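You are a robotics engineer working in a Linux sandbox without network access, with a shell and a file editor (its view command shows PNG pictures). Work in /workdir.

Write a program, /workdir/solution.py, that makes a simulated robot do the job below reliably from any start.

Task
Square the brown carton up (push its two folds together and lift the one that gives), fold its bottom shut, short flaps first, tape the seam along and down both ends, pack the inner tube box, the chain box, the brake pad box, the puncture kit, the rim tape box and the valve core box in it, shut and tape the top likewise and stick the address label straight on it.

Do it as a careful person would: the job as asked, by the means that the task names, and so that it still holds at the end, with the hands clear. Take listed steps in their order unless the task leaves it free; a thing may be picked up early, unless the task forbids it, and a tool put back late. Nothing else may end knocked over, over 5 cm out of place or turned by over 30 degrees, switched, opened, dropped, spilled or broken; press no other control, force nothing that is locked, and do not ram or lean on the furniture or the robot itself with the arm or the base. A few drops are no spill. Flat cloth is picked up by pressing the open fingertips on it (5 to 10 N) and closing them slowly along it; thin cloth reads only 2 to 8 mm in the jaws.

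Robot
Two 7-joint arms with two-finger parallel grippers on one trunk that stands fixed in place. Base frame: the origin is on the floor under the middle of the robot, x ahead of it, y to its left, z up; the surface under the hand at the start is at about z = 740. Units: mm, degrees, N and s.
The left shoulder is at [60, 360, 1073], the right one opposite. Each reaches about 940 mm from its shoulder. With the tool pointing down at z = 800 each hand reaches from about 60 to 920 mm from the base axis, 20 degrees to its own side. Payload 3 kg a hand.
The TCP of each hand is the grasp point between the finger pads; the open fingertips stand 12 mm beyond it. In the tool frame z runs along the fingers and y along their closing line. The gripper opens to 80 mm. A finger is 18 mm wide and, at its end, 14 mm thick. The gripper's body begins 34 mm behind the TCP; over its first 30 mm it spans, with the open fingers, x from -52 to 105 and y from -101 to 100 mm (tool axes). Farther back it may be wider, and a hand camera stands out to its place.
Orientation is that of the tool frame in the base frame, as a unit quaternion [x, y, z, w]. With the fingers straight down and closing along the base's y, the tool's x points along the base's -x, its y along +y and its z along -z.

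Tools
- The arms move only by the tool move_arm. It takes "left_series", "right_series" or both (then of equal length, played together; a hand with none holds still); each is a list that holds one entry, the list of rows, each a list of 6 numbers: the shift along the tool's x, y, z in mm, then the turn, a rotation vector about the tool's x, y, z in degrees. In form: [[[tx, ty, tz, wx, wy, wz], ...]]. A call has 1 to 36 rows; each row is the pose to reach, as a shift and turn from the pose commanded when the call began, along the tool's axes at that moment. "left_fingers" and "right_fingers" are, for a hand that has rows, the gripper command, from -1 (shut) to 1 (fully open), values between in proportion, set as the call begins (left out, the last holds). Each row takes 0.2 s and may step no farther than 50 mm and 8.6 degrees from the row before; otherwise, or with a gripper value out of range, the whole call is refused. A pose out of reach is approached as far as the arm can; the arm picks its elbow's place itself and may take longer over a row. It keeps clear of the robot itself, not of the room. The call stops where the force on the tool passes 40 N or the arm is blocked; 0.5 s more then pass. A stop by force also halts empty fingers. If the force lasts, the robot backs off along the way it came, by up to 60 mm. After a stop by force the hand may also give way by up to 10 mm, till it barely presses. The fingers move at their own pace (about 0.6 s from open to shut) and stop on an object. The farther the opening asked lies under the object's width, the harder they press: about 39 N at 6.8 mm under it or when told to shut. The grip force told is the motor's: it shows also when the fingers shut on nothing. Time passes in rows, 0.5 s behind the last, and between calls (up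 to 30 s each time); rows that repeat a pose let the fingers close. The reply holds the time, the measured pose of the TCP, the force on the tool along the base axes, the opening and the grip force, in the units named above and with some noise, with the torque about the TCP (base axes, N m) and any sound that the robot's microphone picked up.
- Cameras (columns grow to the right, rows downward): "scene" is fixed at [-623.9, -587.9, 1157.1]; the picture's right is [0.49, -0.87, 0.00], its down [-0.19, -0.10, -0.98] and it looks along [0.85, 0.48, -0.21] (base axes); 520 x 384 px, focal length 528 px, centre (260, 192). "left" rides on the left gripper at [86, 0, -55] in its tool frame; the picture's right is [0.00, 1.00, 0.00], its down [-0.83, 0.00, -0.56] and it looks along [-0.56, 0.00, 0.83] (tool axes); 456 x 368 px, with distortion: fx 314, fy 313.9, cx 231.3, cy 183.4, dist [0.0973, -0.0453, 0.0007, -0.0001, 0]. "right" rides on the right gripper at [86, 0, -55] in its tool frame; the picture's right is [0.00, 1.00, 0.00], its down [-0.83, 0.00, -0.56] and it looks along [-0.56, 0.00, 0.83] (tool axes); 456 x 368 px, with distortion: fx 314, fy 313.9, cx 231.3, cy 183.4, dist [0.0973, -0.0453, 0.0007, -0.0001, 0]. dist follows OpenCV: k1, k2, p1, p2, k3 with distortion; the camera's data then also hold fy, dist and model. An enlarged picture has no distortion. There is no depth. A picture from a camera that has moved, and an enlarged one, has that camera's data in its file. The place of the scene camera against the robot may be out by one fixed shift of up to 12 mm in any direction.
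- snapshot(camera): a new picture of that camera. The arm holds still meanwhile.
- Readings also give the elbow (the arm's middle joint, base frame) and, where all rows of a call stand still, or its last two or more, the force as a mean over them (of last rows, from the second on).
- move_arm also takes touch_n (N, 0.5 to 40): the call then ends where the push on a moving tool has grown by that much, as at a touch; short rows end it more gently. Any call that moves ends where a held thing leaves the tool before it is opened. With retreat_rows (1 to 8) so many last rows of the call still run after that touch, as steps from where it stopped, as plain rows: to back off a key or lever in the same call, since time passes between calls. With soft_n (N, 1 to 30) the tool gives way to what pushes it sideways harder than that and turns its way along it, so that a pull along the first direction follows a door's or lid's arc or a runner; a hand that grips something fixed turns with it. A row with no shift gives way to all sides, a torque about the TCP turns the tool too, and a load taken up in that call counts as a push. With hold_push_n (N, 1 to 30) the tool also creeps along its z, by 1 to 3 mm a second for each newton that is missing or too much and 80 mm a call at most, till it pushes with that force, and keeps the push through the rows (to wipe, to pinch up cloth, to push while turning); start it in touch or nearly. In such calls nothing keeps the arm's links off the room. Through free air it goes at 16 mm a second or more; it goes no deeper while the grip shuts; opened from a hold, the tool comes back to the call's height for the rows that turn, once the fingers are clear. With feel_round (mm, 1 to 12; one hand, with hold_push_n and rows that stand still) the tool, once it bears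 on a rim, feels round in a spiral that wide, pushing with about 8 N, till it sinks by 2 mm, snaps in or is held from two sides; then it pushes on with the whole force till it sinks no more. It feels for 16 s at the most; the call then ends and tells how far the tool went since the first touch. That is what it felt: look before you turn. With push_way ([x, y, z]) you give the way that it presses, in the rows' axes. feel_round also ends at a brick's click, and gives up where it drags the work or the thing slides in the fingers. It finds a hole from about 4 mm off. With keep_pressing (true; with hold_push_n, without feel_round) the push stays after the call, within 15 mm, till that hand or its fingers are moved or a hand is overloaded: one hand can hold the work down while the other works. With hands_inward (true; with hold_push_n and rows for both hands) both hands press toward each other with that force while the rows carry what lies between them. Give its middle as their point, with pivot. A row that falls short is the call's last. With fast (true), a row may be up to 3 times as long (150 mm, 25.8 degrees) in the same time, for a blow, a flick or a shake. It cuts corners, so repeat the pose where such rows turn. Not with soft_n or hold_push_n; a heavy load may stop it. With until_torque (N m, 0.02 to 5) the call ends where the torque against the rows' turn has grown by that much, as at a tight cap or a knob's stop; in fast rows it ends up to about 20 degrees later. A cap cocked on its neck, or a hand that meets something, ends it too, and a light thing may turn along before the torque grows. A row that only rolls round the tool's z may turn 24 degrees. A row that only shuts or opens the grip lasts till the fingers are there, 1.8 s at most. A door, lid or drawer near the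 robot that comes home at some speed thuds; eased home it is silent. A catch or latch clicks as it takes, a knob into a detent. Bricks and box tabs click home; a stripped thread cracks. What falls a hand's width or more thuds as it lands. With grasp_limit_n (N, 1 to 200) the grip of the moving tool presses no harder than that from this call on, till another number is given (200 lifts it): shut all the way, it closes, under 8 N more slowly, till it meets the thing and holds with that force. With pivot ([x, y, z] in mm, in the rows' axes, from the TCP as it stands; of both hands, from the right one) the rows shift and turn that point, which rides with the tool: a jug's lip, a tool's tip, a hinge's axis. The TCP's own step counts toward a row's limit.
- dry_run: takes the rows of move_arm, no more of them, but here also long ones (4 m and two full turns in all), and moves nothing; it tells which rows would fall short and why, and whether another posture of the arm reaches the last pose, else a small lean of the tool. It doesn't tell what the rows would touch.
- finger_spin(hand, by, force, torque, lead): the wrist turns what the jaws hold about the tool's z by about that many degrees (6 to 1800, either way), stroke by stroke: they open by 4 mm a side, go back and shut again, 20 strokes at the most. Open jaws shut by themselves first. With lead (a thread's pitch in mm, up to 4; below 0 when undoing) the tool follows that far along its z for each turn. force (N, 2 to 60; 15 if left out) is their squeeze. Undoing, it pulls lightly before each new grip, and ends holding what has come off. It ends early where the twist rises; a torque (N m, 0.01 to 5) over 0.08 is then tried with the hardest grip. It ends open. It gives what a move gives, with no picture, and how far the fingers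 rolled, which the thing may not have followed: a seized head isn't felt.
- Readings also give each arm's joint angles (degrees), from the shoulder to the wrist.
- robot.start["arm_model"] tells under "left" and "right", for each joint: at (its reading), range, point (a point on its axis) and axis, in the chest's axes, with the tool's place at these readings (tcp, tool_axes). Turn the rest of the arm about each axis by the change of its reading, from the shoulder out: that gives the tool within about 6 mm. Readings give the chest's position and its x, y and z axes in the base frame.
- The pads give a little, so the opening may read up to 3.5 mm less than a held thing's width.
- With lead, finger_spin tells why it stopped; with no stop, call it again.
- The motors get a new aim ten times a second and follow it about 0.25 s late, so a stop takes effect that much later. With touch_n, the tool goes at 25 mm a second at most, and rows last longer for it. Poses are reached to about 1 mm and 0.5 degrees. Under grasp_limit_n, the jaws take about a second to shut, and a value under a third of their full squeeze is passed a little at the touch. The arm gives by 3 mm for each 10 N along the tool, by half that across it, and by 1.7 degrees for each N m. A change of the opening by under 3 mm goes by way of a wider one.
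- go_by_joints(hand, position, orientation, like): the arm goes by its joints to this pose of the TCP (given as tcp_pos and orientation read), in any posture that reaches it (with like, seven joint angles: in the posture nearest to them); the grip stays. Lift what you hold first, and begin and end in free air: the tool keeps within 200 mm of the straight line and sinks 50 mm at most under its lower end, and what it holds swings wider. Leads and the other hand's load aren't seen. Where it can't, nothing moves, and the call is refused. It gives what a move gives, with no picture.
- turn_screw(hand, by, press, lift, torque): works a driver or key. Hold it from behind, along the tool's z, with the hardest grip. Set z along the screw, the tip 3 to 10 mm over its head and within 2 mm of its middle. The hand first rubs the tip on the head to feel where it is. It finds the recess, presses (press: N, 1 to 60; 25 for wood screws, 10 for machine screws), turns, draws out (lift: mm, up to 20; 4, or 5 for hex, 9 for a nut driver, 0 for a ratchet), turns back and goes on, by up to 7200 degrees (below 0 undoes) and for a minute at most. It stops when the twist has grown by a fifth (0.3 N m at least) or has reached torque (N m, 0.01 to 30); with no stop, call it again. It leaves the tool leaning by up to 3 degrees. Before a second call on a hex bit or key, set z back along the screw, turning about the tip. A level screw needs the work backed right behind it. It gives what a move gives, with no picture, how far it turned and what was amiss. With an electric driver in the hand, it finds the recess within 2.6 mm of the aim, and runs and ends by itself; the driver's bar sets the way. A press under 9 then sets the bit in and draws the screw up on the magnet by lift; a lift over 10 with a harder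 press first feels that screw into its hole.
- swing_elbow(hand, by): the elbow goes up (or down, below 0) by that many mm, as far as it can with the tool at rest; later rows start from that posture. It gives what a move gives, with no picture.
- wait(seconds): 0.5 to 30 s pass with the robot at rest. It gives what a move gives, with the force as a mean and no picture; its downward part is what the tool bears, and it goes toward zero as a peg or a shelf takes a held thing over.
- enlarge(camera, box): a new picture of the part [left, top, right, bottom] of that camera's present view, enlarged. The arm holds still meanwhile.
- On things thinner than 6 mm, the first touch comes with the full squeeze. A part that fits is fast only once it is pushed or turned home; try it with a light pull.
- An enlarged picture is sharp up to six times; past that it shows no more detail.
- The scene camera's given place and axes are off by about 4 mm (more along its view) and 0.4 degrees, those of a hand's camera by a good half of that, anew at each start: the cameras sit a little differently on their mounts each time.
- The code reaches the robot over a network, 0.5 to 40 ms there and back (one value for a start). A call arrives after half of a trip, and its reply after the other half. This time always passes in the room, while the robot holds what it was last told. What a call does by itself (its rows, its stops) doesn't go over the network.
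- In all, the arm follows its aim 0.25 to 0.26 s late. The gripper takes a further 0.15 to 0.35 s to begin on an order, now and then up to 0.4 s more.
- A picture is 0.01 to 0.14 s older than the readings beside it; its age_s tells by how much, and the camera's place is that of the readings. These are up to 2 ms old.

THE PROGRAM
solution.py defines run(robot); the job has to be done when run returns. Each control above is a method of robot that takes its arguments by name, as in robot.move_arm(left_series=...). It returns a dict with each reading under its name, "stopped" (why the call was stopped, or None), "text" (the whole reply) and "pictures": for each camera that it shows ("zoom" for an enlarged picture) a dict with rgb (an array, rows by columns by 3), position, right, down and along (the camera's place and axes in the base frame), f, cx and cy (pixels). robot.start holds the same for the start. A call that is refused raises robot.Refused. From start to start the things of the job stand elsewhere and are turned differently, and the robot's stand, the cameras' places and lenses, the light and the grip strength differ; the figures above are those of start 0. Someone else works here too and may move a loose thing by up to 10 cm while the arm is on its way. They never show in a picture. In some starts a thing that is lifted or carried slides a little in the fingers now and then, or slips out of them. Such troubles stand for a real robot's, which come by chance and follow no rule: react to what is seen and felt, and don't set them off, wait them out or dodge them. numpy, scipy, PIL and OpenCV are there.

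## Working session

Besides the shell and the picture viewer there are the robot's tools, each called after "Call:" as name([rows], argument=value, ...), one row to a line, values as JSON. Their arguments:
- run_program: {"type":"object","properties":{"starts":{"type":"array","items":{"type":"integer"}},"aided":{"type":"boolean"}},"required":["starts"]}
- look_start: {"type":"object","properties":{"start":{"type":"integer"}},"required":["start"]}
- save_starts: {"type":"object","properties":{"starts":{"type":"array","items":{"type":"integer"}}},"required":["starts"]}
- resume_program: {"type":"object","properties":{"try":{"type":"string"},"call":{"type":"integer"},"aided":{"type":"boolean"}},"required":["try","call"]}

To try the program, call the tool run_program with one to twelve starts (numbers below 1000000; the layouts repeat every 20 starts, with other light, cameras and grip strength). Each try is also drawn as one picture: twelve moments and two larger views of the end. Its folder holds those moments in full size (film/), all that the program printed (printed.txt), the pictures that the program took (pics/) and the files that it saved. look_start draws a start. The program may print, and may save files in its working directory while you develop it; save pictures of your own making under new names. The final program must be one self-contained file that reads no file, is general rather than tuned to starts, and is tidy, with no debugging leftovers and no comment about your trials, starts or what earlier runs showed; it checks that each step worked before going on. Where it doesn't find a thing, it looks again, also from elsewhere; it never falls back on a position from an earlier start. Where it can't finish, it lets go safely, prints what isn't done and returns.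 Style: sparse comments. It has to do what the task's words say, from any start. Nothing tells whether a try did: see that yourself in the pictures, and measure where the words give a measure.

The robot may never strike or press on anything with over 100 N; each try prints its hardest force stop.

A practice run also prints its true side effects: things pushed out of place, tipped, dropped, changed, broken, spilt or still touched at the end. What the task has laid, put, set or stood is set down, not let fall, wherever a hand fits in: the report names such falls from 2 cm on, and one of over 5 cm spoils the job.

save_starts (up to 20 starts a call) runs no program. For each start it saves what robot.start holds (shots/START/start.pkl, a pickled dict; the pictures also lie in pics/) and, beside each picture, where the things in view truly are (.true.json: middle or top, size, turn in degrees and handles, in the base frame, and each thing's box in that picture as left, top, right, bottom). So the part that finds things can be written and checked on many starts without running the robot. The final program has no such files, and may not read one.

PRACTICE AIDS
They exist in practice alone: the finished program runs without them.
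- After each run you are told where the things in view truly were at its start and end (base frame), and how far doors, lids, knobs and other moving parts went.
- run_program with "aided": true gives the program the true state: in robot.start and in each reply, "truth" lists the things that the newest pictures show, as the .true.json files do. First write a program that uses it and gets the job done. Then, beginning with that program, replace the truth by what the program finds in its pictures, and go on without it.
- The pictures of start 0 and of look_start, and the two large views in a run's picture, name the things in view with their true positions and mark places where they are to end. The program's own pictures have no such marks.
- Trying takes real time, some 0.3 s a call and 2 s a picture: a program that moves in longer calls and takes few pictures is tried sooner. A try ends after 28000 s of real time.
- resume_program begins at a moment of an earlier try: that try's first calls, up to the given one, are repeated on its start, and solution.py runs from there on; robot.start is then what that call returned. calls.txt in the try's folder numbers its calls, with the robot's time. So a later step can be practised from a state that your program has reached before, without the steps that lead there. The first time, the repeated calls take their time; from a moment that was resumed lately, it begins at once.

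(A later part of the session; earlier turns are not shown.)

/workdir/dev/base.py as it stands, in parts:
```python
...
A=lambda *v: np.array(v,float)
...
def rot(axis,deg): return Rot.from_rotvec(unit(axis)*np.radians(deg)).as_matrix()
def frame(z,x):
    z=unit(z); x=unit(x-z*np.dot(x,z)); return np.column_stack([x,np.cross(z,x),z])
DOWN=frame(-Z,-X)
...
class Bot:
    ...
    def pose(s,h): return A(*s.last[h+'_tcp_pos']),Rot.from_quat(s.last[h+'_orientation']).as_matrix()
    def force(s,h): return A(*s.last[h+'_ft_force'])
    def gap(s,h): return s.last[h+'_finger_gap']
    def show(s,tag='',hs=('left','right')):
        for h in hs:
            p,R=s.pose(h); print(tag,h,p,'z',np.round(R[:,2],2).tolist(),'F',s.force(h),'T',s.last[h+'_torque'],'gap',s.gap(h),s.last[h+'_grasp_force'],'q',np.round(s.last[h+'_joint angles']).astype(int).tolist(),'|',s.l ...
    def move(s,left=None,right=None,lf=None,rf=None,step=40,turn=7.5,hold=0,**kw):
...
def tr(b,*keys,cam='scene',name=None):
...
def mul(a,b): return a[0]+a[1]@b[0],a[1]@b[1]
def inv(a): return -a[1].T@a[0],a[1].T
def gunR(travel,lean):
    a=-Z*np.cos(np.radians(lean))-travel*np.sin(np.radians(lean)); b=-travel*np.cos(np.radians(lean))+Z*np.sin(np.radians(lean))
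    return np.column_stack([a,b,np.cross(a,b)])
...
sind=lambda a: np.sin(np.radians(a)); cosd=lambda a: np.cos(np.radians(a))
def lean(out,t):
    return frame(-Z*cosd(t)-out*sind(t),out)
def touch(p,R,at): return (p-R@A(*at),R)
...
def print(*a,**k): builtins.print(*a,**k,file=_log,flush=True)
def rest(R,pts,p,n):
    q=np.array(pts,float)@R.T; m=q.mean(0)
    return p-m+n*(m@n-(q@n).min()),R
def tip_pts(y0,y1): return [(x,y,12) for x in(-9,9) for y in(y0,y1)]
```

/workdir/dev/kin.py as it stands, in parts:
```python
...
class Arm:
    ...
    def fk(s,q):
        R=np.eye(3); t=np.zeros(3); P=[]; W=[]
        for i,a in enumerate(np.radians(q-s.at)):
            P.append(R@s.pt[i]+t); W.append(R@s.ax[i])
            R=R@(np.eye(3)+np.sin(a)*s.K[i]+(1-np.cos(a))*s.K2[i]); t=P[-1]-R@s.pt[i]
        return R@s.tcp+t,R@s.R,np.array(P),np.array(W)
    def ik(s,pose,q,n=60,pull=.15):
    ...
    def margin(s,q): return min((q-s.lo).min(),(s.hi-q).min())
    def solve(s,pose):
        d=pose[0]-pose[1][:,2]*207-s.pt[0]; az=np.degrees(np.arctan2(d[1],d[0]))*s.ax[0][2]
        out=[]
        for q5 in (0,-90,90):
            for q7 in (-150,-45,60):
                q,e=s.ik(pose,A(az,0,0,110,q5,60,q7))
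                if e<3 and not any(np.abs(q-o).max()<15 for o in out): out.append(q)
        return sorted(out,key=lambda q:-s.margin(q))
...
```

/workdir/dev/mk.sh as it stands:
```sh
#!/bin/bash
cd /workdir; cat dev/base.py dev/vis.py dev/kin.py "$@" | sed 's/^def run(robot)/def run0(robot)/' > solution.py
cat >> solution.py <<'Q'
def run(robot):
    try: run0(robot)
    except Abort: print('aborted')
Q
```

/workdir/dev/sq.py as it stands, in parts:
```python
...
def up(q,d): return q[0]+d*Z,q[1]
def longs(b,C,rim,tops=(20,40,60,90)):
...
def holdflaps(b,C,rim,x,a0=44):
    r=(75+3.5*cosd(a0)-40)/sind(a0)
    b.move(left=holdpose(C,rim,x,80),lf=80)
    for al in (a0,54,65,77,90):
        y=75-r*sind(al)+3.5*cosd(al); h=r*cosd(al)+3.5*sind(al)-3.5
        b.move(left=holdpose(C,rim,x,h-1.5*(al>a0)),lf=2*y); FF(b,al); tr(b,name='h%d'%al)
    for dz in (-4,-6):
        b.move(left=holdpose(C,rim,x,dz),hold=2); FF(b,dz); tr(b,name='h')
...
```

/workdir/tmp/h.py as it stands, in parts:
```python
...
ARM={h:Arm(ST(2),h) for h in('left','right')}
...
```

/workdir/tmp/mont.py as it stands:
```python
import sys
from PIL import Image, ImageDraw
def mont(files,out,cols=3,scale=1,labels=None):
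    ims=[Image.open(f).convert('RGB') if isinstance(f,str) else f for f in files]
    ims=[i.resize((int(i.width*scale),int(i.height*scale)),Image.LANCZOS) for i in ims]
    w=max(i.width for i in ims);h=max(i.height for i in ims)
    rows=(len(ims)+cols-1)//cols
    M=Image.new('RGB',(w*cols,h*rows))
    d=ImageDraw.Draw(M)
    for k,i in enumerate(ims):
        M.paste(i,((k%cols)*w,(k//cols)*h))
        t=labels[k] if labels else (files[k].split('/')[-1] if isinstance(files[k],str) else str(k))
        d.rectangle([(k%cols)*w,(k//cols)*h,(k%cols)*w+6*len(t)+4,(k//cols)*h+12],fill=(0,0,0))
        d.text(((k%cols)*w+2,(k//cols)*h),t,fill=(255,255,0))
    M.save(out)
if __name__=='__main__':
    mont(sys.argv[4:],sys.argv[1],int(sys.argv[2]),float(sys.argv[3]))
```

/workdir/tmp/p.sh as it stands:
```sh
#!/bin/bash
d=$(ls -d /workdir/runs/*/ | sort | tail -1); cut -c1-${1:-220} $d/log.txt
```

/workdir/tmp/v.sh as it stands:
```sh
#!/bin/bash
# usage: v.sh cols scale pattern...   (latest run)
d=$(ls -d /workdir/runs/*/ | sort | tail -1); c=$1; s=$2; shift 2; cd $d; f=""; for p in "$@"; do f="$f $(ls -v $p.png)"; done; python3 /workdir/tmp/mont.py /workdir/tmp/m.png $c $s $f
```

```bash
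cd /workdir; tmp/p.sh; tmp/v.sh 3 .9 b d z1 y38 y32 y26 y20 z2 z3
```

```text
 right [ 274.    22.  1108.3] z [0.08, 0.99, -0.15] F [ 0.   0.5 -2.7] T [-0.05, 0.11, -0.02] gap 21.9 39.3 q [33, -38, 20, 165, 128, 51, -161] | None
    C[426.0, -53.0, 866.0] y0.0 t90 bbf=89.9 bw=89.9 fbf=89.9 lbf=94.5 rbf=96.5 red tape gun[309.0, 24.0, 1079.0] y0.0 t90 rw=90.1
 L [455.7  85.  933.8] [ 0.2  0.6 10.4] R [ 273.5   22.2 1108.7] [ 1.1  0.5 -4.4]
 right [ 212.4   21.6 1087.2] z [0.12, 0.98, -0.13] F [ 0.5  0.1 -3.9] T [-0.03, 0.26, 0.02] gap 21.9 39.0 q [36, -46, 31, 171, 145, 47, -178] | None
    C[426.0, -53.0, 866.0] y0.0 t90 bbf=89.9 bw=89.9 fbf=89.9 lbf=94.5 rbf=96.5 red tape gun[254.0, 24.0, 1069.0] y0.0 t90 rw=90.1
 right [ 199.3   21.7 1077.4] z [0.12, 0.99, -0.12] F [ 0.9 -0.2 -4.5] T [-0.01, 0.26, 0.04] gap 21.9 38.6 q [39, -46, 33, 172, 150, 47, -180] | None
    C[426.0, -53.0, 866.0] y0.0 t90 bbf=89.9 bw=89.9 fbf=89.9 lbf=94.5 rbf=96.5 red tape gun[241.0, 24.0, 1059.0] y0.0 t90 rw=90.1
 right [ 191.6   24.3 1033.4] z [0.11, 0.99, -0.1] F [-17.4  -1.8  20.8] T [0.26, -1.14, -0.03] gap 25.9 38.6 q [45, -35, 24, 174, 157, 53, -200] | None
    C[459.0, -48.0, 866.0] y4.0 t90 bbf=89.9 bw=89.9 fbf=89.9 lbf=94.4 rbf=96.5 red tape gun[234.0, 25.0, 1027.0] y-1.0 t89 rw=90.1
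 right [ 214.3   21.  1032.7] z [0.1, 0.99, -0.13] F [-21.4  -1.1  25.1] T [0.35, -1.42, 0.14] gap 29.7 38.5 q [44, -32, 20, 172, 149, 52, -190] | None

STOP stopped in row 5 (right hand): the force on the tool passed its limit at 42 N (the reading
 left [457.9  86.3 934.2] z [0.0, -0.57, -0.82] F [ 0.4 -1.   2.1] T [-0.05, 0.02, -0.01] gap 50.0 0.5 q [28, -1, 2, 146, 64, 33, -115] | stopped in row 5 (right hand): the force on the tool passed its limit at 42 N (the
 right [ 232.5   21.1 1041.5] z [0.09, 0.98, -0.15] F [ 0.5  0.4 -3.8] T [-0.02, 0.22, 0.07] gap 22.3 38.8 q [42, -32, 17, 170, 143, 51, -183] | stopped in row 5 (right hand): the force on the tool passed its limit at 42
    C[496.0, -43.0, 866.0] y9.0 t90 bbf=89.9 bw=89.9 fbf=89.9 lbf=94.4 lw=90.1 rbf=96.5
abortedls: cannot access 'y32.png': No such file or directory
ls: cannot access 'y26.png': No such file or directory
ls: cannot access 'y20.png': No such file or directory
ls: cannot access 'z2.png': No such file or directory
ls: cannot access 'z3.png': No such file or directory
```

```bash
cd /workdir; tmp/v.sh 3 1 b c d z1 y38 stop
```

```text
(no output)
```

View /workdir/tmp/m.png

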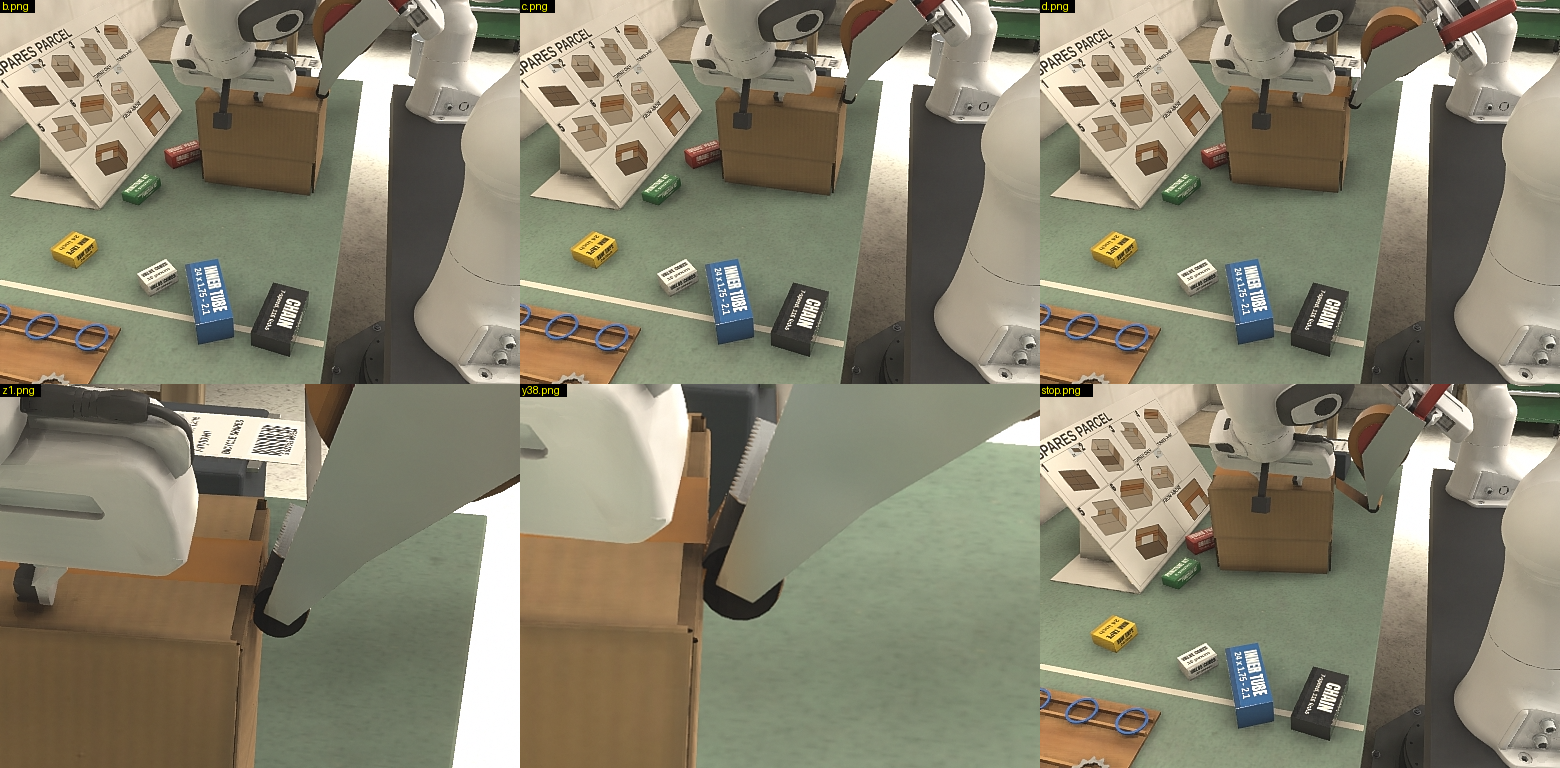

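```bash
cd /workdir; cat > tmp/k2.py <<'E'
exec(open('/workdir/tmp/h.py').read())
a=ARM['right']
p,R,P,W=a.fk(A(0,0,0,90,0,90,0)); print(p,R); print(P); print(np.round(W,2))
p,R,P,W=a.fk(A(0,0,0,0,0,0,0)); print(p,R); print(P); print(np.round(W,2))
import time; t=time.time()
for i in range(1000): a.fk(A(0,0,0,90,0,90,0))
print(time.time()-t)
E
python3 tmp/k2.py; which gcc g++ cc; python3 -c "import numba" ; ls pics; python3 tmp/mont.py tmp/m.png 4 .6 shots/{1,3,5,8,9,12,14,16}/pics/000_scene.png
```

```text
[ 614.6 -360.1 1264.4] [[-1. -0. -0.]
 [-0.  1.  0.]
 [ 0.  0. -1.]]
[[  60.2 -360.2 1072.9]
 [  60.2 -360.2 1072.9]
 [  60.2 -360.2 1388.9]
 [ 142.7 -360.2 1388.9]
 [ 526.7 -360.1 1471.4]
 [ 526.7 -360.1 1471.4]
 [ 614.6 -360.1 1364.4]]
[[ 0.  0.  1.]
 [-0.  1.  0.]
 [-0. -0.  1.]
 [-0.  1. -0.]
 [ 1.  0. -0.]
 [-0.  1. -0.]
 [-0.  0. -1.]]
[ -27.7 -360.2 1980. ] [[ 1. -0.  0.]
 [ 0.  1.  0.]
 [-0. -0.  1.]]
[[  60.2 -360.2 1072.9]
 [  60.2 -360.2 1072.9]
 [  60.2 -360.2 1388.9]
 [ 142.7 -360.2 1388.9]
 [  60.2 -360.2 1773. ]
 [  60.2 -360.2 1773. ]
 [ -27.7 -360.2 1880. ]]
[[ 0.  0.  1.]
 [-0.  1.  0.]
 [-0. -0.  1.]
 [-0.  1. -0.]
 [ 0.  0.  1.]
 [-0.  1.  0.]
 [ 0.  0.  1.]]
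0.28540802001953125which: no gcc in (/usr/local/sbin:/usr/local/bin:/usr/sbin:/usr/bin:/sbin:/bin)
which: no g++ in (/usr/local/sbin:/usr/local/bin:/usr/sbin:/usr/bin:/sbin:/bin)
which: no cc in (/usr/local/sbin:/usr/local/bin:/usr/sbin:/usr/bin:/sbin:/bin)
Traceback (most recent call last):
  File "<string>", line 1, in <module>
    import numba
ModuleNotFoundError: No module named 'numba'
```

View /workdir/tmp/m.png

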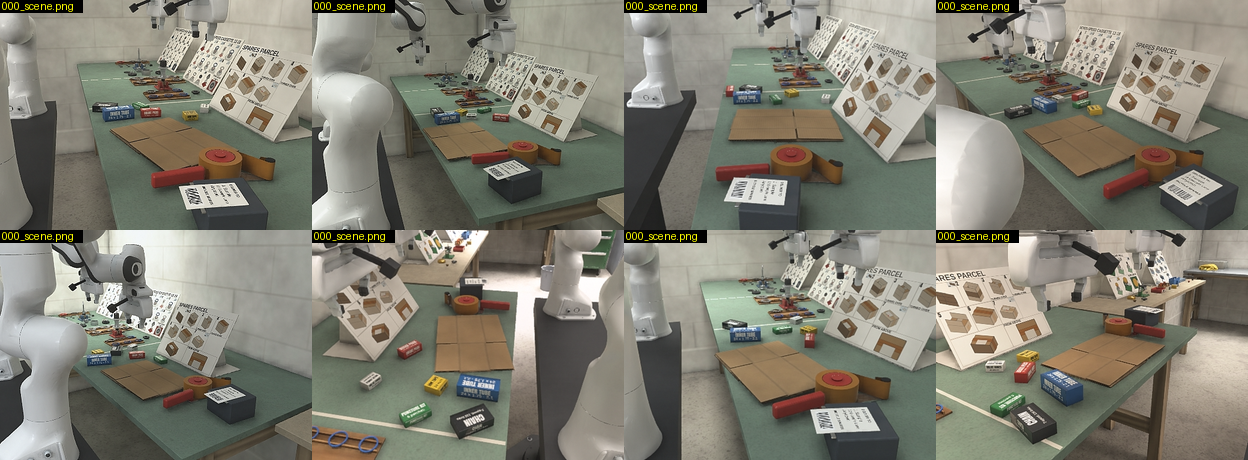

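```bash
cd /workdir; cat > tmp/k1.py <<'E'
exec(open('/workdir/tmp/h.py').read())
a=ARM['right']
def grip(al,cs): return (A(-182,34,2),frame(A(sind(al),0,-cosd(al)),cs*X))
def path(d,rel,gt,rim=177,l1=58):
    D=(A(60+d*cosd(45),-360+d*sind(45),740),rot(Z,-45+rel))
    P=[(140,rim-52,-10),(125,rim+13,0),(60,rim+15,0),(0,rim+15,10),(-60,rim+15,30),(-113,rim+15,l1),(-126,rim-52,l1),(-145,rim-52,30),(-145,rim-52,5)]
    W=[mul(mul(D,(A(x,0,z),gunR(-X,ln))),gt) for x,z,ln in P]
    best=(-99,0,0)
    for q in a.solve(W[0])[:2]:
        q0=q; m=[];Q=[]
        for w in W:
            q,e=a.ik(w,q); m.append(a.margin(q) if e<3 else -e); Q.append(q)
        if min(m)>best[0]: best=(min(m),q0,Q[6])
    return best
import sys
cs=int(sys.argv[1])
for al in(10,22):
  for rim in(177,101):
    for d in(460,540,620,700):
        R=[path(d,r,grip(al,cs),rim) for r in(60,70,80,90,100,110,120)]
        k=int(np.argmax([r[0] for r in R]))
        print(cs,al,rim,d,[int(r[0]) for r in R],np.round(R[k][1]),np.round(R[k][2]))
E
python3 tmp/k1.py 1 > tmp/o1 & python3 tmp/k1.py -1 > tmp/o2; wait; cat tmp/o1 tmp/o2
```

```text
1 10 177 460 [-99, -99, -99, -3, 4, -79, -56] [  25.   44.    7.   75.   64.  105. -114.] [  70.  -52.  -90.  161.   10.   87. -183.]
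1 10 177 540 [-99, -80, -18, -33, -99, -99, -99] [  20.   50.    9.   68.   70.   92. -107.] [  36.  -19.  -28.  172.   68.   85. -208.]
1 10 177 620 [-9, -24, -99, -99, -99, -99, -99] [  18.   51.   11.   66.   77.   75. -105.] [   2.  -21.   44.  170.  127.   81. -208.]
1 10 177 700 [-99, -99, -99, -99, -99, -99, -99] 0 0
1 10 101 460 [-99, -99, -99, -99, -71, -66, 22] [  33.   59.    7.   60.   54.  116. -119.] [ -80.   71.   70.  133.  -11.  102. -178.]
1 10 101 540 [-99, -99, -99, -83, -99, -99, -99] [  24.   65.   10.   51.   65.   99. -108.] [ -31.   11.   35.  158.   55.   87. -208.]
1 10 101 620 [-99, -98, -99, -99, -99, -99, -99] [  22.   71.   11.   42.   71.   84. -101.] [  32.    6.   -3.  162.  101.   83. -208.]
1 10 101 700 [-99, -99, -99, -99, -99, -99, -99] 0 0
1 22 177 460 [-99, -99, -99, -74, 6, 3, -72] [  28.   41.    5.   75.   55.  101. -113.] [  56.  -56.  -83.  168.    8.   79. -180.]
1 22 177 540 [-99, -99, -78, 1, -99, -99, -99] [  26.   57.    8.   50.   57.   99. -101.] [  38.  -23.  -37.  169.   57.   80. -207.]
1 22 177 620 [1, 1, -99, -99, -99, -99, -99] [ -5.  64.  57.  65.  23.  59. -84.] [   5.  -35.   55.  173.  144.   70. -200.]
1 22 177 700 [-99, -99, -99, -99, -99, -99, -99] 0 0
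1 22 101 460 [-99, -99, -99, -61, 3, -71, -59] [  28.   47.    5.   76.   54.   97. -119.] [  67.  -64. -106.  166.  -12.   71. -176.]
1 22 101 540 [-99, -99, -92, -94, -99, -99, -99] [  23.   54.    7.   66.   60.   86. -109.] [  25.   -7.  -12.  173.   84.   78. -208.]
1 22 101 620 [2, -97, -99, -99, -99, -99, -99] [  20.   56.    9.   62.   66.   71. -103.] [ -27.  -34.   92.  172.  156.   86. -205.]
1 22 101 700 [-99, -99, -99, -99, -99, -99, -99] 0 0
-1 10 177 460 [-99, -99, -67, 4, 16, 28, 41] [ 35.  53.   3.  60.  59. 120.  66.] [  5.  12.  -8. 133.  23. 118. -47.]
-1 10 177 540 [-99, -85, 2, 13, 21, -99, -99] [ 22.  76.  36.  28.  41. 107.  88.] [  7.   2.  -6. 148.  47. 106. -38.]
-1 10 177 620 [5, 7, -99, -99, -99, -99, -99] [23. 63.  7. 45. 74. 86. 83.] [ 26. -12.   3. 167. 100.  80. -33.]
-1 10 177 700 [-99, -99, -99, -99, -99, -99, -99] 0 0
-1 10 101 460 [-99, -99, -59, 6, 17, 29, 39] [ 35.  59.   4.  59.  57. 117.  61.] [  6.  23.  -8. 132.  23. 109. -52.]
-1 10 101 540 [-91, -47, 4, 15, -99, -99, -99] [ 26.  65.   6.  51.  68. 100.  72.] [ 10.   9.  -6. 157.  58.  93. -47.]
-1 10 101 620 [7, 9, -99, -99, -99, -99, -99] [23. 71.  8. 42. 74. 85. 78.] [ 22.   6.   6. 162. 100.  82. -47.]
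-1 10 101 700 [-99, -99, -99, -99, -99, -99, -99] 0 0
-1 22 177 460 [-99, -99, -99, -26, 10, 22, 35] [ 37.  49.   1.  61.  51. 116.  64.] [  1.   6.  -9. 139.  28. 111. -45.]
-1 22 177 540 [-94, -99, -70, 5, -99, -99, -99] [ 29.  57.   2.  49.  62. 101.  78.] [  5. -18.  -3. 168.  63.  91. -32.]
-1 22 177 620 [4, 2, -99, -99, -99, -99, -99] [24. 50.  2. 62. 70. 76. 82.] [ 58. -21.  -6. 170. 137.  52. -41.]
-1 22 177 700 [-99, -99, -99, -99, -99, -99, -99] 0 0
-1 22 101 460 [-99, -99, -99, -21, 10, 23, 35] [ 38.  54.   2.  63.  49. 111.  58.] [  2.  17.  -9. 138.  28. 102. -50.]
-1 22 101 540 [-99, -99, -42, 7, -99, -99, -99] [29. 62.  2. 50. 61. 97. 73.] [  9.   0.  -5. 165.  66.  84. -46.]
-1 22 101 620 [5, 5, -99, -99, -99, -99, -99] [23. 56.  4. 62. 70. 73. 77.] [ 50.  -2.  -1. 168. 140.  67. -51.]
-1 22 101 700 [-99, -99, -99, -99, -99, -99, -99] 0 0
```

```bash
cd /workdir; cat > tmp/k1.py <<'E'
exec(open('/workdir/tmp/h.py').read())
a=ARM['right']
def grip(al,cs): return (A(-182,34,2),frame(A(sind(al),0,-cosd(al)),cs*X))
def wd(q):
    p,R,P,W=a.fk(q); return np.linalg.norm(P[4]-P[0])
def path(d,rel,gt,rim=177,l1=56):
    D=(A(60+d*cosd(45),-360+d*sind(45),740),rot(Z,-45+rel))
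    P=[(60,rim+60,0),(135,rim+40,0),(135,rim-52,0),(125,rim+13,0),(60,rim+15,0),(0,rim+15,10),(-60,rim+15,30),(-113,rim+15,l1),(-126,rim-52,l1),(-145,rim-52,30),(-145,rim-52,5)]
    W=[mul(mul(D,(A(x,0,z),gunR(-X,ln))),gt) for x,z,ln in P]
    q=A(23,50,7,60,64,90,70); m=[];Q=[]
    for w in W:
        q,e=a.ik(w,q,pull=.05); m.append(a.margin(q) if e<2 else -e); Q.append(q)
    return min(m),Q[2],Q[7]
import sys
rim=int(sys.argv[1])
for al in(0,10):
    for d in(460,500,540,580,620,660):
        R=[path(d,r,grip(al,-1),rim) for r in range(50,131,10)]
        k=int(np.argmax([r[0] for r in R]))
        print(al,rim,d,[int(r[0]) for r in R],np.round(R[k][1]),np.round(R[k][2]))
E
python3 tmp/k1.py 177 > tmp/o1 & python3 tmp/k1.py 101 > tmp/o2; wait; cat tmp/o1 tmp/o2
```

```text
0 177 460 [-92, -778, -122, -10, 10, 22, 33, 45, 41] [ 24.  49.  14.  73.  58. 119.  55.] [ -3.  10.   5. 127.  22. 131. -40.]
0 177 500 [-112, -372, -62, 4, 15, 26, 38, 39, 33] [ 26.  59.  15.  56.  61. 122.  62.] [ -2.  14.   7. 121.  26. 131. -36.]
0 177 540 [-55, -62, 1, 9, 20, 31, 31, -1287, -1349] [ 26.  67.  15.  42.  66. 117.  69.] [  0.  10.   5. 128.  38. 125. -31.]
0 177 580 [2, 2, 7, 15, 25, -1363, -1093, -58, -68] [ 21.  61.  13.  53.  73. 101.  67.] [  3.  -4.   6. 147.  60. 111. -25.]
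0 177 620 [9, 9, 13, 21, -1649, -1481, -69, -1055, -104] [21. 63. 13. 50. 77. 93. 68.] [  7.  -8.  10. 152.  76. 101. -22.]
0 177 660 [16, 16, 20, -25, -1551, -1383, -1083, -1315, -219] [21. 64. 12. 48. 80. 85. 69.] [ 12.  -9.  16. 153.  93.  90. -20.]
10 177 460 [-139, -450, -315, -65, 4, 16, 28, 41, 48] [ 29.  47.  13.  69.  48. 121.  52.] [ -1.  13.   3. 119.  20. 130. -41.]
10 177 500 [-121, -646, -331, -29, 9, 21, 33, 44, 35] [ 28.  54.  12.  58.  54. 118.  59.] [  1.   9.   0. 126.  30. 125. -35.]
10 177 540 [-64, -108, -75, 3, 14, 26, 31, -20, -1272] [ 27.  62.  12.  45.  60. 114.  67.] [  3.   3.  -1. 133.  41. 119. -29.]
10 177 580 [1, -24, 1, 9, 19, -12, -1124, -1095, -70] [23. 57. 10. 55. 67. 98. 67.] [  7. -12.   1. 153.  64. 103. -22.]
10 177 620 [8, 5, 8, 15, -1031, -1035, -71, -1487, -1323] [23. 59. 10. 51. 70. 91. 70.] [ 12. -16.   6. 158.  81.  92. -18.]
10 177 660 [15, 12, 14, -1633, -53, -1331, -1206, -132, -309] [20. 41.  9. 81. 88. 64. 60.] [ 37. -17.  18. 157. 139.  55. -27.]
0 101 460 [-69, -884, -95, 1, 12, 23, 34, 43, 39] [ 25.  56.  13.  71.  55. 117.  50.] [ -3.  19.   5. 128.  20. 121. -43.]
0 101 500 [-136, -127, -33, 6, 17, 28, 38, 32, 25] [ 24.  61.  13.  63.  61. 113.  55.] [ -1.  15.   4. 134.  31. 117. -40.]
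0 101 540 [-40, -31, 3, 12, 22, 33, 22, -1251, -1284] [ 23.  65.  13.  56.  67. 108.  59.] [  1.  11.   4. 140.  44. 111. -36.]
0 101 580 [4, 4, 9, 17, 27, -1383, -1139, -55, -71] [ 22.  68.  12.  50.  71. 101.  63.] [  4.   8.   6. 146.  58. 104. -34.]
0 101 620 [11, 11, 16, 23, -1518, -1300, -72, -91, -107] [22. 71. 12. 45. 76. 93. 65.] [  7.   5.  11. 150.  74.  96. -32.]
0 101 660 [18, 18, 22, -28, -1449, -1299, -1399, -1279, -157] [22. 72. 12. 43. 80. 85. 66.] [ 12.   4.  16. 151.  92.  88. -32.]
10 101 460 [-124, -845, -577, -56, 6, 18, 29, 41, 45] [ 30.  53.  12.  69.  45. 118.  47.] [ -0.  21.   3. 120.  18. 121. -44.]
10 101 500 [-145, -487, -134, -8, 11, 22, 34, 38, 33] [ 29.  60.  12.  57.  52. 115.  54.] [  1.  17.   1. 127.  28. 117. -40.]
10 101 540 [-56, -89, -40, 5, 15, 27, 30, -10, -1289] [ 28.  68.  11.  44.  57. 112.  62.] [  3.  13.  -0. 134.  39. 111. -36.]
10 101 580 [3, 1, 3, 11, 21, -1415, -1155, -51, -65] [24. 63. 10. 53. 66. 97. 62.] [  7.  -0.   2. 153.  63.  97. -32.]
10 101 620 [10, 7, 10, 17, -19, -1240, -68, -1279, -485] [23. 66.  9. 49. 70. 89. 65.] [ 12.  -3.   7. 157.  81.  89. -30.]
10 101 660 [17, 15, 17, -25, -1351, -1240, -1184, -1294, -249] [23. 68.  9. 46. 74. 81. 68.] [ 17.  -3.  14. 157. 101.  79. -30.]
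```

```bash
cd /workdir; cat >> dev/sq.py <<'E'
GT=(A(-184,33,2),frame(-Z,-X))
def holdpose(C,rim,x,dz): return mul(C,touch(A(x,0,rim+3.5+dz),lean(X,0),(0,0,12)))
def pickgun(b,G):
    p,R=mul(G,GT); R0=rot(G[1][:,0],-8)@R
    b.move(right=(p+100*Z,R0),rf=50)
    b.move(right=(p,R0),step=15); b.move(rf=0,hold=5); b.show(hs=['right'])
    b.move(right=(p+60*Z,R0),step=15,hold=2); tr(b,'gun'); b.show(hs=['right'])
    b.move(right=(p+300*Z,R0))
def yawto(b,C,D,z):
    G=(A(0,-76.75,z),lean(X,0))
    b.move(left=up(mul(C,G),60),lf=40)
    b.move(left=mul(C,G),step=20); b.move(lf=0,hold=4)
    rv=Rot.from_matrix(C[1].T@D[1]).as_rotvec()
    Ts=[(C[0]+(D[0]-C[0])*k+1*Z,C[1]@Rot.from_rotvec(rv*k).as_matrix()) for k in np.linspace(0,1,10)]
    b.move(left=[mul(T,G) for T in Ts]+[mul(D,G)],hold=2); b.move(lf=40,hold=3); tr(b,name='y')
    b.move(left=up(mul(D,G),70))
E
cat > dev/e1.py <<'E'
def run(robot):
    b=Bot(robot)
    C=(A(398.5,18,740),rot(Z,90)); D=(A(415,45,740),rot(Z,47))
    b.move(right=(A(450,-250,1100),lean(-Y,0)))
    yawto(b,C,D,240)
    H=longs(b,D,177,(60,90))
    b.move(left=H(1,90,45,-2),right=H(-1,90,45,-2),hold=2); b.show()
    al=range(80,39,-10)
    b.move(left=[H(1,a) for a in al],right=[H(-1,a) for a in al],step=10); tr(b,name='m')
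    b.move(left=up(H(1,40,45,20),100),right=up(H(-1,40,45,60),100))
    b.move(right=[(A(450,-250,1080),lean(-Y,0)),(A(420,-270,1000),DOWN)],rf=50)
    G=(A(592,-302,770),np.eye(3))
    pickgun(b,G)
    holdflaps(b,D,177,-60,48)
    b.move(left=holdpose(D,177,-60,-8),hold=1)
    def Gp(x,z,ln): return mul(mul(D,(A(x,0,z),gunR(-X,ln))),GT)
    b.move(right=[mul(mul(D,(A(100,-200,260),gunR(-X,0))),GT),mul(mul(D,(A(140,-100,240),gunR(-X,0))),GT),Gp(140,220,0)],hold=2); b.show(); tr(b,'gun',name='g')
E
dev/mk.sh dev/sq.py dev/e1.py
```

```text
(no output)
```

Call:
resume_program(try="027_start2", call=77, aided=true)

```text
start 2: the program ran to its end; ended at 185 s after 44 calls; force stops 0; side effects: spares carton back bottom is still touched; spares carton front bottom is still touched; tape gun is still touched; picture: runs/034_start2/film.png
truly, at the start (base frame, mm): brown carton middle [423.0, 100.0, 742.0], turned -90.0 degrees; inner tube box middle [420.0, 412.0, 761.0], turned 117.0 degrees; brown carton inside top [378.0, 100.0, 818.0], turned -90.0 degrees; chain box middle [314.0, 415.0, 754.0], turned 84.0 degrees; brake pad box middle [600.0, 31.0, 755.0], turned -131.0 degrees; puncture kit middle [638.0, 167.0, 751.0], turned -103.0 degrees; rim tape box middle [671.0, 353.0, 752.0], turned 77.0 degrees; valve core box middle [512.0, 381.0, 752.0], turned -127.0 degrees; address label middle [423.0, -410.0, 815.0], turned -90.0 degrees; brown carton back top flap middle [512.0, -50.0, 751.0], turned to 0.0 degrees (shut 90.0, open 0.0); brown carton back wall middle [423.0, -50.0, 751.0], turned to 178.0 degrees (shut 90.0, open 0.0); brown carton back bottom flap middle [334.0, -50.0, 751.0], turned to 0.0 degrees (shut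 90.0, open 0.0); brown carton front top flap middle [512.0, 100.0, 742.0], turned to 0.0 degrees (shut 90.0, open 0.0); red tape gun middle [452.0, -254.0, 769.0], turned 0.0 degrees; brown carton left top flap middle [508.0, 135.0, 748.0], turned to 0.0 degrees (shut 90.0, open 0.0); brown carton left wall middle [423.0, 135.0, 748.0], turned to 2.0 degrees (shut 90.0, open 0.0)
truly, at the end (base frame, mm): brown carton middle [361.0, 101.0, 866.0], turned -133.0 degrees; inner tube box middle [420.0, 412.0, 761.0], turned 117.0 degrees; brown carton inside top [417.0, 48.0, 911.0], turned -133.0 degrees; chain box middle [314.0, 415.0, 754.0], turned 84.0 degrees; brake pad box middle [600.0, 31.0, 755.0], turned -131.0 degrees; puncture kit middle [638.0, 167.0, 751.0], turned -103.0 degrees; rim tape box middle [671.0, 353.0, 752.0], turned 77.0 degrees; valve core box middle [512.0, 381.0, 752.0], turned -127.0 degrees; brown carton right bottom flap middle [366.0, -9.0, 909.0], turned to 96.6 degrees (shut 90.0, open 0.0); brown carton back bottom flap middle [441.0, 17.0, 917.0], turned to 90.4 degrees (shut 90.0, open 0.0); red tape gun middle [543.0, 187.0, 1102.0], turned 63.0 degrees; brown carton front bottom flap middle [389.0, 75.0, 917.0], turned to 90.4 degrees (shut 90.0, open 0.0); brown carton right wall middle [339.0, -36.0, 866.0], turned to 87.4 degrees (shut 90.0, open 0.0); brown carton back wall middle [469.0, -9.0, 866.0], turned to 92.6 degrees (shut 90.0, open 0.0); brown carton left bottom flap middle [465.0, 101.0, 910.0], turned to 94.6 degrees (shut 90.0, open 0.0); brown carton right top flap middle [338.0, -35.0, 781.0], turned to -0.0 degrees (shut 90.0, open 0.0)
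truly, parts that move: brown carton back top flap turns from 90 (shut) to 0 (open) degrees: 0 at the start, 0 to 1.1 on the way, 1.1 at the end; brown carton back wall turns from 90 (shut) to 0 (open) degrees: 178 at the start, 91.1 to 178 on the way, 92.6 at the end; brown carton back bottom flap turns from 90 (shut) to 0 (open) degrees: 0 at the start, -0.2 to 90.4 on the way, 90.4 at the end; brown carton front top flap turns from 90 (shut) to 0 (open) degrees: 0 at the start, 0 to 0.7 on the way, 0.7 at the end; brown carton left top flap turns from 90 (shut) to 0 (open) degrees: 0 at the start, 0 to 0 on the way, -0 at the end; brown carton left wall turns from 90 (shut) to 0 (open) degrees: 2 at the start, 2 to 88.9 on the way, 87.4 at the end; brown carton left bottom flap turns from 90 (shut) to 0 (open) degrees: 94.7 at the start, 94.6 to 94.7 on the way, 94.6 at the end; brown carton right bottom flap turns from 90 (shut) to 0 (open) degrees: 96.8 at the start, 96.6 to 96.8 on the way, 96.6 at the end
```

```bash
cd /workdir; tmp/p.sh; tmp/v.sh 3 .9 l90 h g
```

```text
    C[361.0, 101.0, 866.0] y-133.0 t90 bbf=-0.2 bw=92.6 fbf=0 lbf=94.6 lw=87.4 rbf=96.7 rw=87.4
    C[361.0, 101.0, 866.0] y-133.0 t90 bbf=-0.2 btf=1 bw=92.6 fbf=0 lbf=94.6 lw=87.4 rbf=96.7 rw=87.4
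60 L [382.7  76.8 957.2] [-3.7  3.5  2.1] R [449.4  15.  957.1] [ 5.4 -3.6  2.5]
    C[362.0, 102.0, 866.0] y-133.0 t90 bbf=54.6 btf=0.8 bw=92.6 fbf=56.3 lbf=94.6 lw=87.4 rbf=96.6 rw=87.4
90 L [388.9  71.  940.1] [-2.   4.3  6.5] R [443.   21.1 939.5] [ 1.5 -3.7  6.2]
    C[362.0, 102.0, 866.0] y-133.0 t90 bbf=80.9 btf=1.1 bw=92.5 fbf=79.9 lbf=94.6 lw=87.5 rbf=96.6 rw=87.5
 left [389.1  70.6 938.4] z [0.31, -0.29, -0.91] F [-1.8  4.   5.6] T [0.08, 0.08, -0.04] gap 60.0 0.0 q [12, -10, 39, 160, 45, 4, -35] | None
 right [442.7  21.3 937.3] z [-0.3, 0.28, -0.91] F [ 1.6 -3.3  6.5] T [-0.1, -0.01, -0.01] gap 60.1 0.3 q [84, 17, -47, 124, 44, 58, -128] | None
    C[361.0, 102.0, 866.0] y-133.0 t90 bbf=43.7 bw=92.6 fbf=43 ftf=0.7 lbf=94.6 lw=87.4 rbf=96.6 rw=87.4
 right [ 408.7 -266.2  775.9] z [0.0, -0.13, -0.99] F [-0.5  2.7  5.7] T [0.36, -0.01, 0.09] gap 22.5 39.3 q [34, 15, -18, 159, -17, 9, 33] | None
    C[361.0, 102.0, 866.0] y-133.0 t90 bbf=43.7 fbf=43 lbf=94.6 rbf=96.6 red tape gun[453.0, -251.0, 826.0] y0.0 t8 rw=87.4
 right [ 408.9 -267.3  832.2] z [-0.0, -0.14, -0.99] F [ 0.  -0.3 -4.8] T [-0.07, 0.28, 0.05] gap 21.9 38.9 q [36, 2, -21, 161, -20, 21, 34] | None
48 L [373.2   3.6 969.5] [-0.8  0.   1. ] R [ 409.2 -267.5 1073.2] [-0.6  0.4 -4.1]
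    C[361.0, 102.0, 866.0] y-133.0 t90 bbf=44.2 bw=92.6 fbf=44.5 lbf=94.6 rbf=96.6 rw=87.4
54 L [374.3   3.  964.1] [ 0.1 -0.3  3.2] R [ 409.4 -267.6 1073.1] [ 0.3  0.6 -4. ]
    C[361.0, 102.0, 866.0] y-133.0 t90 bbf=50.3 bw=92.6 fbf=51.8 lbf=94.6 rbf=96.6 rw=87.4
65 L [374.1   3.  956.5] [-0.5  0.9  3.2] R [ 409.3 -267.6 1073.1] [ 0.4 -0.1 -4.2]
    C[360.0, 102.0, 866.0] y-133.0 t90 bbf=60.3 bw=92.6 fbf=61.7 lbf=94.6 rbf=96.6 rw=87.4
77 L [374.4   2.7 947.3] [0.1 1.6 7. ] R [ 409.3 -267.6 1073.1] [ 0.8  0.  -3.7]
    C[361.0, 101.0, 866.0] y-133.0 t90 bbf=71.7 bw=92.6 fbf=72.2 lbf=94.6 rbf=96.6 rw=87.4
90 L [374.1   2.5 936.9] [2.3 2.3 8. ] R [ 409.4 -267.5 1073.1] [ 0.4 -0.2 -3.5]
    C[361.0, 101.0, 866.0] y-133.0 t90 bbf=83.3 bw=92.6 fbf=83.5 lbf=94.6 rbf=96.6 rw=87.4
-4 L [374.6   2.3 934.8] [1.8 1.8 9.3] R [ 409.3 -267.6 1073.1] [-0.8 -0.9 -4.4]
    C[361.0, 101.0, 866.0] y-133.0 t90 bbf=85.6 bw=92.6 fbf=85.8 lbf=94.6 rbf=96.6 rw=87.4
-6 L [374.7   1.9 932.7] [0.6 0.9 9.7] R [ 409.3 -267.6 1073.1] [ 0.3 -0.1 -4.3]
    C[362.0, 101.0, 866.0] y-133.0 t90 bbf=87.9 bw=92.5 fbf=88 lbf=94.6 rbf=96.6 rtf=-0 rw=87.5
 left [374.7   1.8 930.7] z [0.0, -0.0, -1.0] F [0.9 0.8 9.6] T [0.02, 0.01, 0.04] gap 49.8 0.0 q [19, 1, 30, 141, -1, 38, -84] | None
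 right [ 534.2  172.  1145.6] z [-0.73, 0.68, -0.01] F [ 0.3  0.1 -3.2] T [-0.08, 0.04, -0.01] gap 21.9 38.8 q [34, 42, -6, 70, 86, 108, 66] | None
    C[361.0, 101.0, 866.0] y-133.0 t90 bbf=90.4 bw=92.6 fbf=90.4 lbf=94.6 rbf=96.6 red tape gun[543.0, 187.0, 1102.0] y63.0 t90 rtf=-0 rw=87.4
```

```bash
cd /workdir; cat >> dev/sq.py <<'E'
def sync(b):
    for h in('left','right'):
        p,R=b.pose(h); F=R.T@b.force(h); b.cmd[h]=(p-R@(F*A(.15,.15,.3))*(np.linalg.norm(F)>6),R)
E
cat > dev/e1.py <<'E'
def run(robot):
    b=Bot(robot); sync(b)
    D=(A(416.5,48,740),rot(Z,46))
    def Gp(x,z,ln): return mul(mul(D,(A(x,0,z),gunR(-X,ln))),GT)
    def F(): return D[1].T@(b.force('right')+4.2*Z)
    def rep(tag):
        g=mul(inv(D),mul(b.pose('right'),inv(GT))); print(tag,g[0],'F',F(),'T %.2f'%(D[1].T@A(*b.last['right_torque']))[1],'L',D[1].T@b.force('left'),b.gap('right'))
    b.move(left=up(b.cmd['left'],-2))
    x=136; b.move(right=Gp(x,125,0),hold=2); rep('in')
    while F()[0]<4 and x>112:
        x-=2.5; b.move(right=Gp(x,125,0),hold=1); rep(x)
    b.move(right=Gp(x,177,0),step=8,hold=1); rep('up')
    b.move(right=[Gp(x-9+9*cosd(a),180.5+9.5*sind(a),0) for a in range(0,91,15)],step=5,hold=1); rep('arc'); tr(b)
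    z=190
    for xx in (100,88,76):
        b.move(right=Gp(xx,z,0),step=6,hold=1); rep(xx); tr(b); z-=(8-F()[2])/3
    b.move(left=up(b.cmd['left'],60)); tr(b)
    HP=lambda dz: mul(D,rest(lean(Y,45),tip_pts(-30,30),A(20,58,180.5+dz),Z))
    b.move(left=[mul(D,(A(-40,110,260),lean(az(45),20))),HP(40)],lf=50); b.move(left=HP(-7),step=8,hold=1); b.show(); tr(b,name='a')
    for xx,ln in ((40,0),(0,10),(-40,25),(-80,42),(-104,56)):
        b.move(right=Gp(xx,z,ln),step=8,hold=1); rep(xx); z-=(8-F()[2])/3
    b.show(); tr(b,name='b')
def az(a): return A(cosd(a),sind(a),0)
E
dev/mk.sh dev/sq.py dev/e1.py
```

```text
(no output)
```

Call:
resume_program(try="034_start2", call=121, aided=true)

```text
start 2: the program ran to its end; ended at 221 s after 29 calls; force stops 0; side effects: spares carton front bottom is still touched; tape gun is still touched; picture: runs/035_start2/film.png
truly, at the start (base frame, mm): brown carton middle [423.0, 100.0, 742.0], turned -90.0 degrees; inner tube box middle [420.0, 412.0, 761.0], turned 117.0 degrees; brown carton inside top [378.0, 100.0, 818.0], turned -90.0 degrees; chain box middle [314.0, 415.0, 754.0], turned 84.0 degrees; brake pad box middle [600.0, 31.0, 755.0], turned -131.0 degrees; puncture kit middle [638.0, 167.0, 751.0], turned -103.0 degrees; rim tape box middle [671.0, 353.0, 752.0], turned 77.0 degrees; valve core box middle [512.0, 381.0, 752.0], turned -127.0 degrees; address label middle [423.0, -410.0, 815.0], turned -90.0 degrees; brown carton back top flap middle [512.0, -50.0, 751.0], turned to 0.0 degrees (shut 90.0, open 0.0); brown carton back wall middle [423.0, -50.0, 751.0], turned to 178.0 degrees (shut 90.0, open 0.0); brown carton back bottom flap middle [334.0, -50.0, 751.0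], turned to 0.0 degrees (shut 90.0, open 0.0); brown carton front top flap middle [512.0, 100.0, 742.0], turned to 0.0 degrees (shut 90.0, open 0.0); red tape gun middle [452.0, -254.0, 769.0], turned 0.0 degrees; brown carton left top flap middle [508.0, 135.0, 748.0], turned to 0.0 degrees (shut 90.0, open 0.0); brown carton left wall middle [423.0, 135.0, 748.0], turned to 2.0 degrees (shut 90.0, open 0.0)
truly, at the end (base frame, mm): brown carton middle [362.0, 100.0, 866.0], turned -133.0 degrees; inner tube box middle [420.0, 412.0, 761.0], turned 117.0 degrees; brown carton inside top [418.0, 48.0, 911.0], turned -133.0 degrees; chain box middle [314.0, 415.0, 754.0], turned 84.0 degrees; brake pad box middle [600.0, 31.0, 755.0], turned -131.0 degrees; puncture kit middle [638.0, 167.0, 751.0], turned -103.0 degrees; rim tape box middle [671.0, 353.0, 752.0], turned 77.0 degrees; valve core box middle [512.0, 381.0, 752.0], turned -127.0 degrees; brown carton front bottom flap middle [390.0, 74.0, 917.0], turned to 90.4 degrees (shut 90.0, open 0.0); red tape gun middle [282.0, -87.0, 1050.0], turned 46.0 degrees; brown carton left bottom flap middle [465.0, 100.0, 910.0], turned to 94.5 degrees (shut 90.0, open 0.0); brown carton back bottom flap middle [442.0, 16.0, 917.0], turned to 90.5 degrees (shut 90.0, open 0.0); brown carton right bottom flap middle [366.0, -10.0, 909.0], turned to 96.5 degrees (shut 90.0, open 0.0); brown carton left wall middle [493.0, 127.0, 866.0], turned to 87.4 degrees (shut 90.0, open 0.0); brown carton front top flap middle [362.0, 100.0, 778.0], turned to -0.2 degrees (shut 90.0, open 0.0); brown carton back wall middle [469.0, -10.0, 866.0], turned to 92.6 degrees (shut 90.0, open 0.0)
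truly, parts that move: brown carton back top flap turns from 90 (shut) to 0 (open) degrees: 0 at the start, 0 to 0 on the way, 0 at the end; brown carton back wall turns from 90 (shut) to 0 (open) degrees: 178 at the start, 91.1 to 178 on the way, 92.6 at the end; brown carton back bottom flap turns from 90 (shut) to 0 (open) degrees: 0 at the start, -0.2 to 90.5 on the way, 90.5 at the end; brown carton front top flap turns from 90 (shut) to 0 (open) degrees: 0 at the start, -0.2 to 0 on the way, -0.2 at the end; brown carton left top flap turns from 90 (shut) to 0 (open) degrees: 0 at the start, 0 to 0 on the way, -0 at the end; brown carton left wall turns from 90 (shut) to 0 (open) degrees: 2 at the start, 2 to 88.9 on the way, 87.4 at the end; brown carton left bottom flap turns from 90 (shut) to 0 (open) degrees: 94.7 at the start, 94.5 to 94.7 on the way, 94.5 at the end; brown carton right bottom flap turns from 90 (shut) to 0 (open) degrees: 96.8 at the start, 96.5 to 96.8 on the way, 96.5 at the end
```

```bash
cd /workdir; tmp/p.sh; tmp/v.sh 3 1 a b
```

```text
in [136.1   1.3 123.9] F [ 0.1 -0.8  0.5] T 0.10 L [ 0.2 -0.4 13.5] 21.9
133.5 [134.4   1.1 124.5] F [ 0.   0.3 -0.1] T 0.06 L [ 1.2 -0.1 14.2] 21.9
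131.0 [130.5   0.5 124.4] F [ 0.1 -0.3 -0.1] T 0.08 L [ 1.1  0.3 13.9] 21.9
128.5 [127.7  -0.1 124.8] F [ 0.   0.3 -0.1] T 0.13 L [ 0.4 -0.1 12.6] 21.9
126.0 [125.3   0.4 125.2] F [-0.6  0.4 -0.4] T 0.09 L [ 2.2  0.6 13.4] 21.9
123.5 [123.9   0.4 125.5] F [1.4 0.1 1. ] T 0.00 L [ 1.9  0.6 12.5] 21.9
121.0 [123.1  -0.5 124.7] F [3.2 0.4 0.7] T -0.46 L [ 1.1 -0.9 13.2] 21.9
118.5 [123.3  -0.6 124. ] F [ 4.4  0.9 -0.2] T -0.66 L [ 1.  -0.2 13.4] 21.9
up [123.   -0.9 176.2] F [3.8 0.1 0.8] T -0.47 L [ 1.1  0.3 14.4] 21.9
arc [111.5  -0.4 190.9] F [2.4 1.2 5.2] T -0.20 L [ 1.3 -0.2 14. ] 21.9
    C[362.0, 101.0, 866.0] y-133.0 t90 bbf=90.5 bw=92.6 fbf=90.4 lbf=94.6 rbf=96.5 rtf=-0 rw=87.4
100 [ 99.9  -0.5 191.8] F [0.4 1.2 8.1] T 0.18 L [ 1.   0.3 14.4] 21.9
    C[362.0, 101.0, 866.0] y-133.0 t90 bbf=90.5 bw=92.6 fbf=90.4 lbf=94.6 rbf=96.5 rtf=-0 rw=87.4
88 [ 87.1   0.2 191.9] F [1.1 0.2 9.2] T 0.16 L [ 1.  -0.4 14. ] 21.9
    C[362.0, 101.0, 866.0] y-133.0 t90 bbf=90.5 bw=92.6 fbf=90.4 lbf=94.6 rbf=96.5 rtf=-0 rw=87.4
76 [ 75.2   0.3 191.7] F [1.9 0.6 8.8] T 0.16 L [ 0.7 -0.2 12.8] 21.9
    C[362.0, 101.0, 866.0] y-133.0 t90 bbf=90.5 bw=92.6 fbf=90.4 lbf=94.6 rbf=96.5 rtf=-0 rw=87.4
    C[361.0, 101.0, 866.0] y-133.0 t90 bbf=90.5 bw=92.6 fbf=90.4 lbf=94.6 rbf=96.5 rw=87.4
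 left [382.7 108.3 933.5] z [0.51, -0.5, -0.7] F [-0.3  1.  17.8] T [0.01, -0.05, 0.04] gap 50.0 0.3 q [7, -13, 38, 156, 151, 12, -146] | None
 right [ 494.   124.7 1115.3] z [-0.72, 0.69, -0.0] F [1.5 0.2 3.5] T [-0.25, 0.13, 0.05] gap 21.9 38.8 q [34, 32, -7, 90, 83, 107, 57] | None
    C[362.0, 100.0, 866.0] y-133.0 t90 bbf=90.5 bw=92.6 fbf=90.4 ftf=-0.2 lbf=94.5 lw=87.4 rbf=96.5
40 [ 39.    0.2 191.6] F [ 2.  -0.   9.5] T 0.19 L [-0.7  1.3 19.1] 21.9
0 [ -0.6   0.6 191.7] F [-1.8  0.8  5.5] T 0.11 L [-0.6  0.4 19.6] 21.9
-40 [-39.5   0.  191.6] F [ 0.6 -0.   7.6] T -0.25 L [ 0.4  0.1 17.8] 21.9
-80 [-79.6   0.7 191.2] F [-0.3  0.7  4. ] T -0.07 L [ 0.9  0.8 18.8] 21.9
-104 [-102.4    0.7  191.1] F [-0.4  0.   4.7] T -0.28 L [ 0.1 -0.1 18.8] 21.9
 left [382.7 108.2 933.5] z [0.51, -0.5, -0.7] F [ 0.2  0.  18.8] T [-0.04, -0.05, 0.01] gap 50.0 0.4 q [7, -13, 38, 156, 151, 12, -146] | None
 right [ 252.4 -123.6 1060.3] z [-0.72, 0.7, 0.0] F [-0.3 -0.3  0.5] T [0.17, -0.22, 0.03] gap 21.9 39.4 q [29, -11, -18, 155, 60, 107, -24] | None
    C[362.0, 100.0, 866.0] y-133.0 t90 bbf=90.5 bw=92.6 fbf=90.4 ftf=-0.2 lbf=94.5 lw=87.4 rbf=96.5
```

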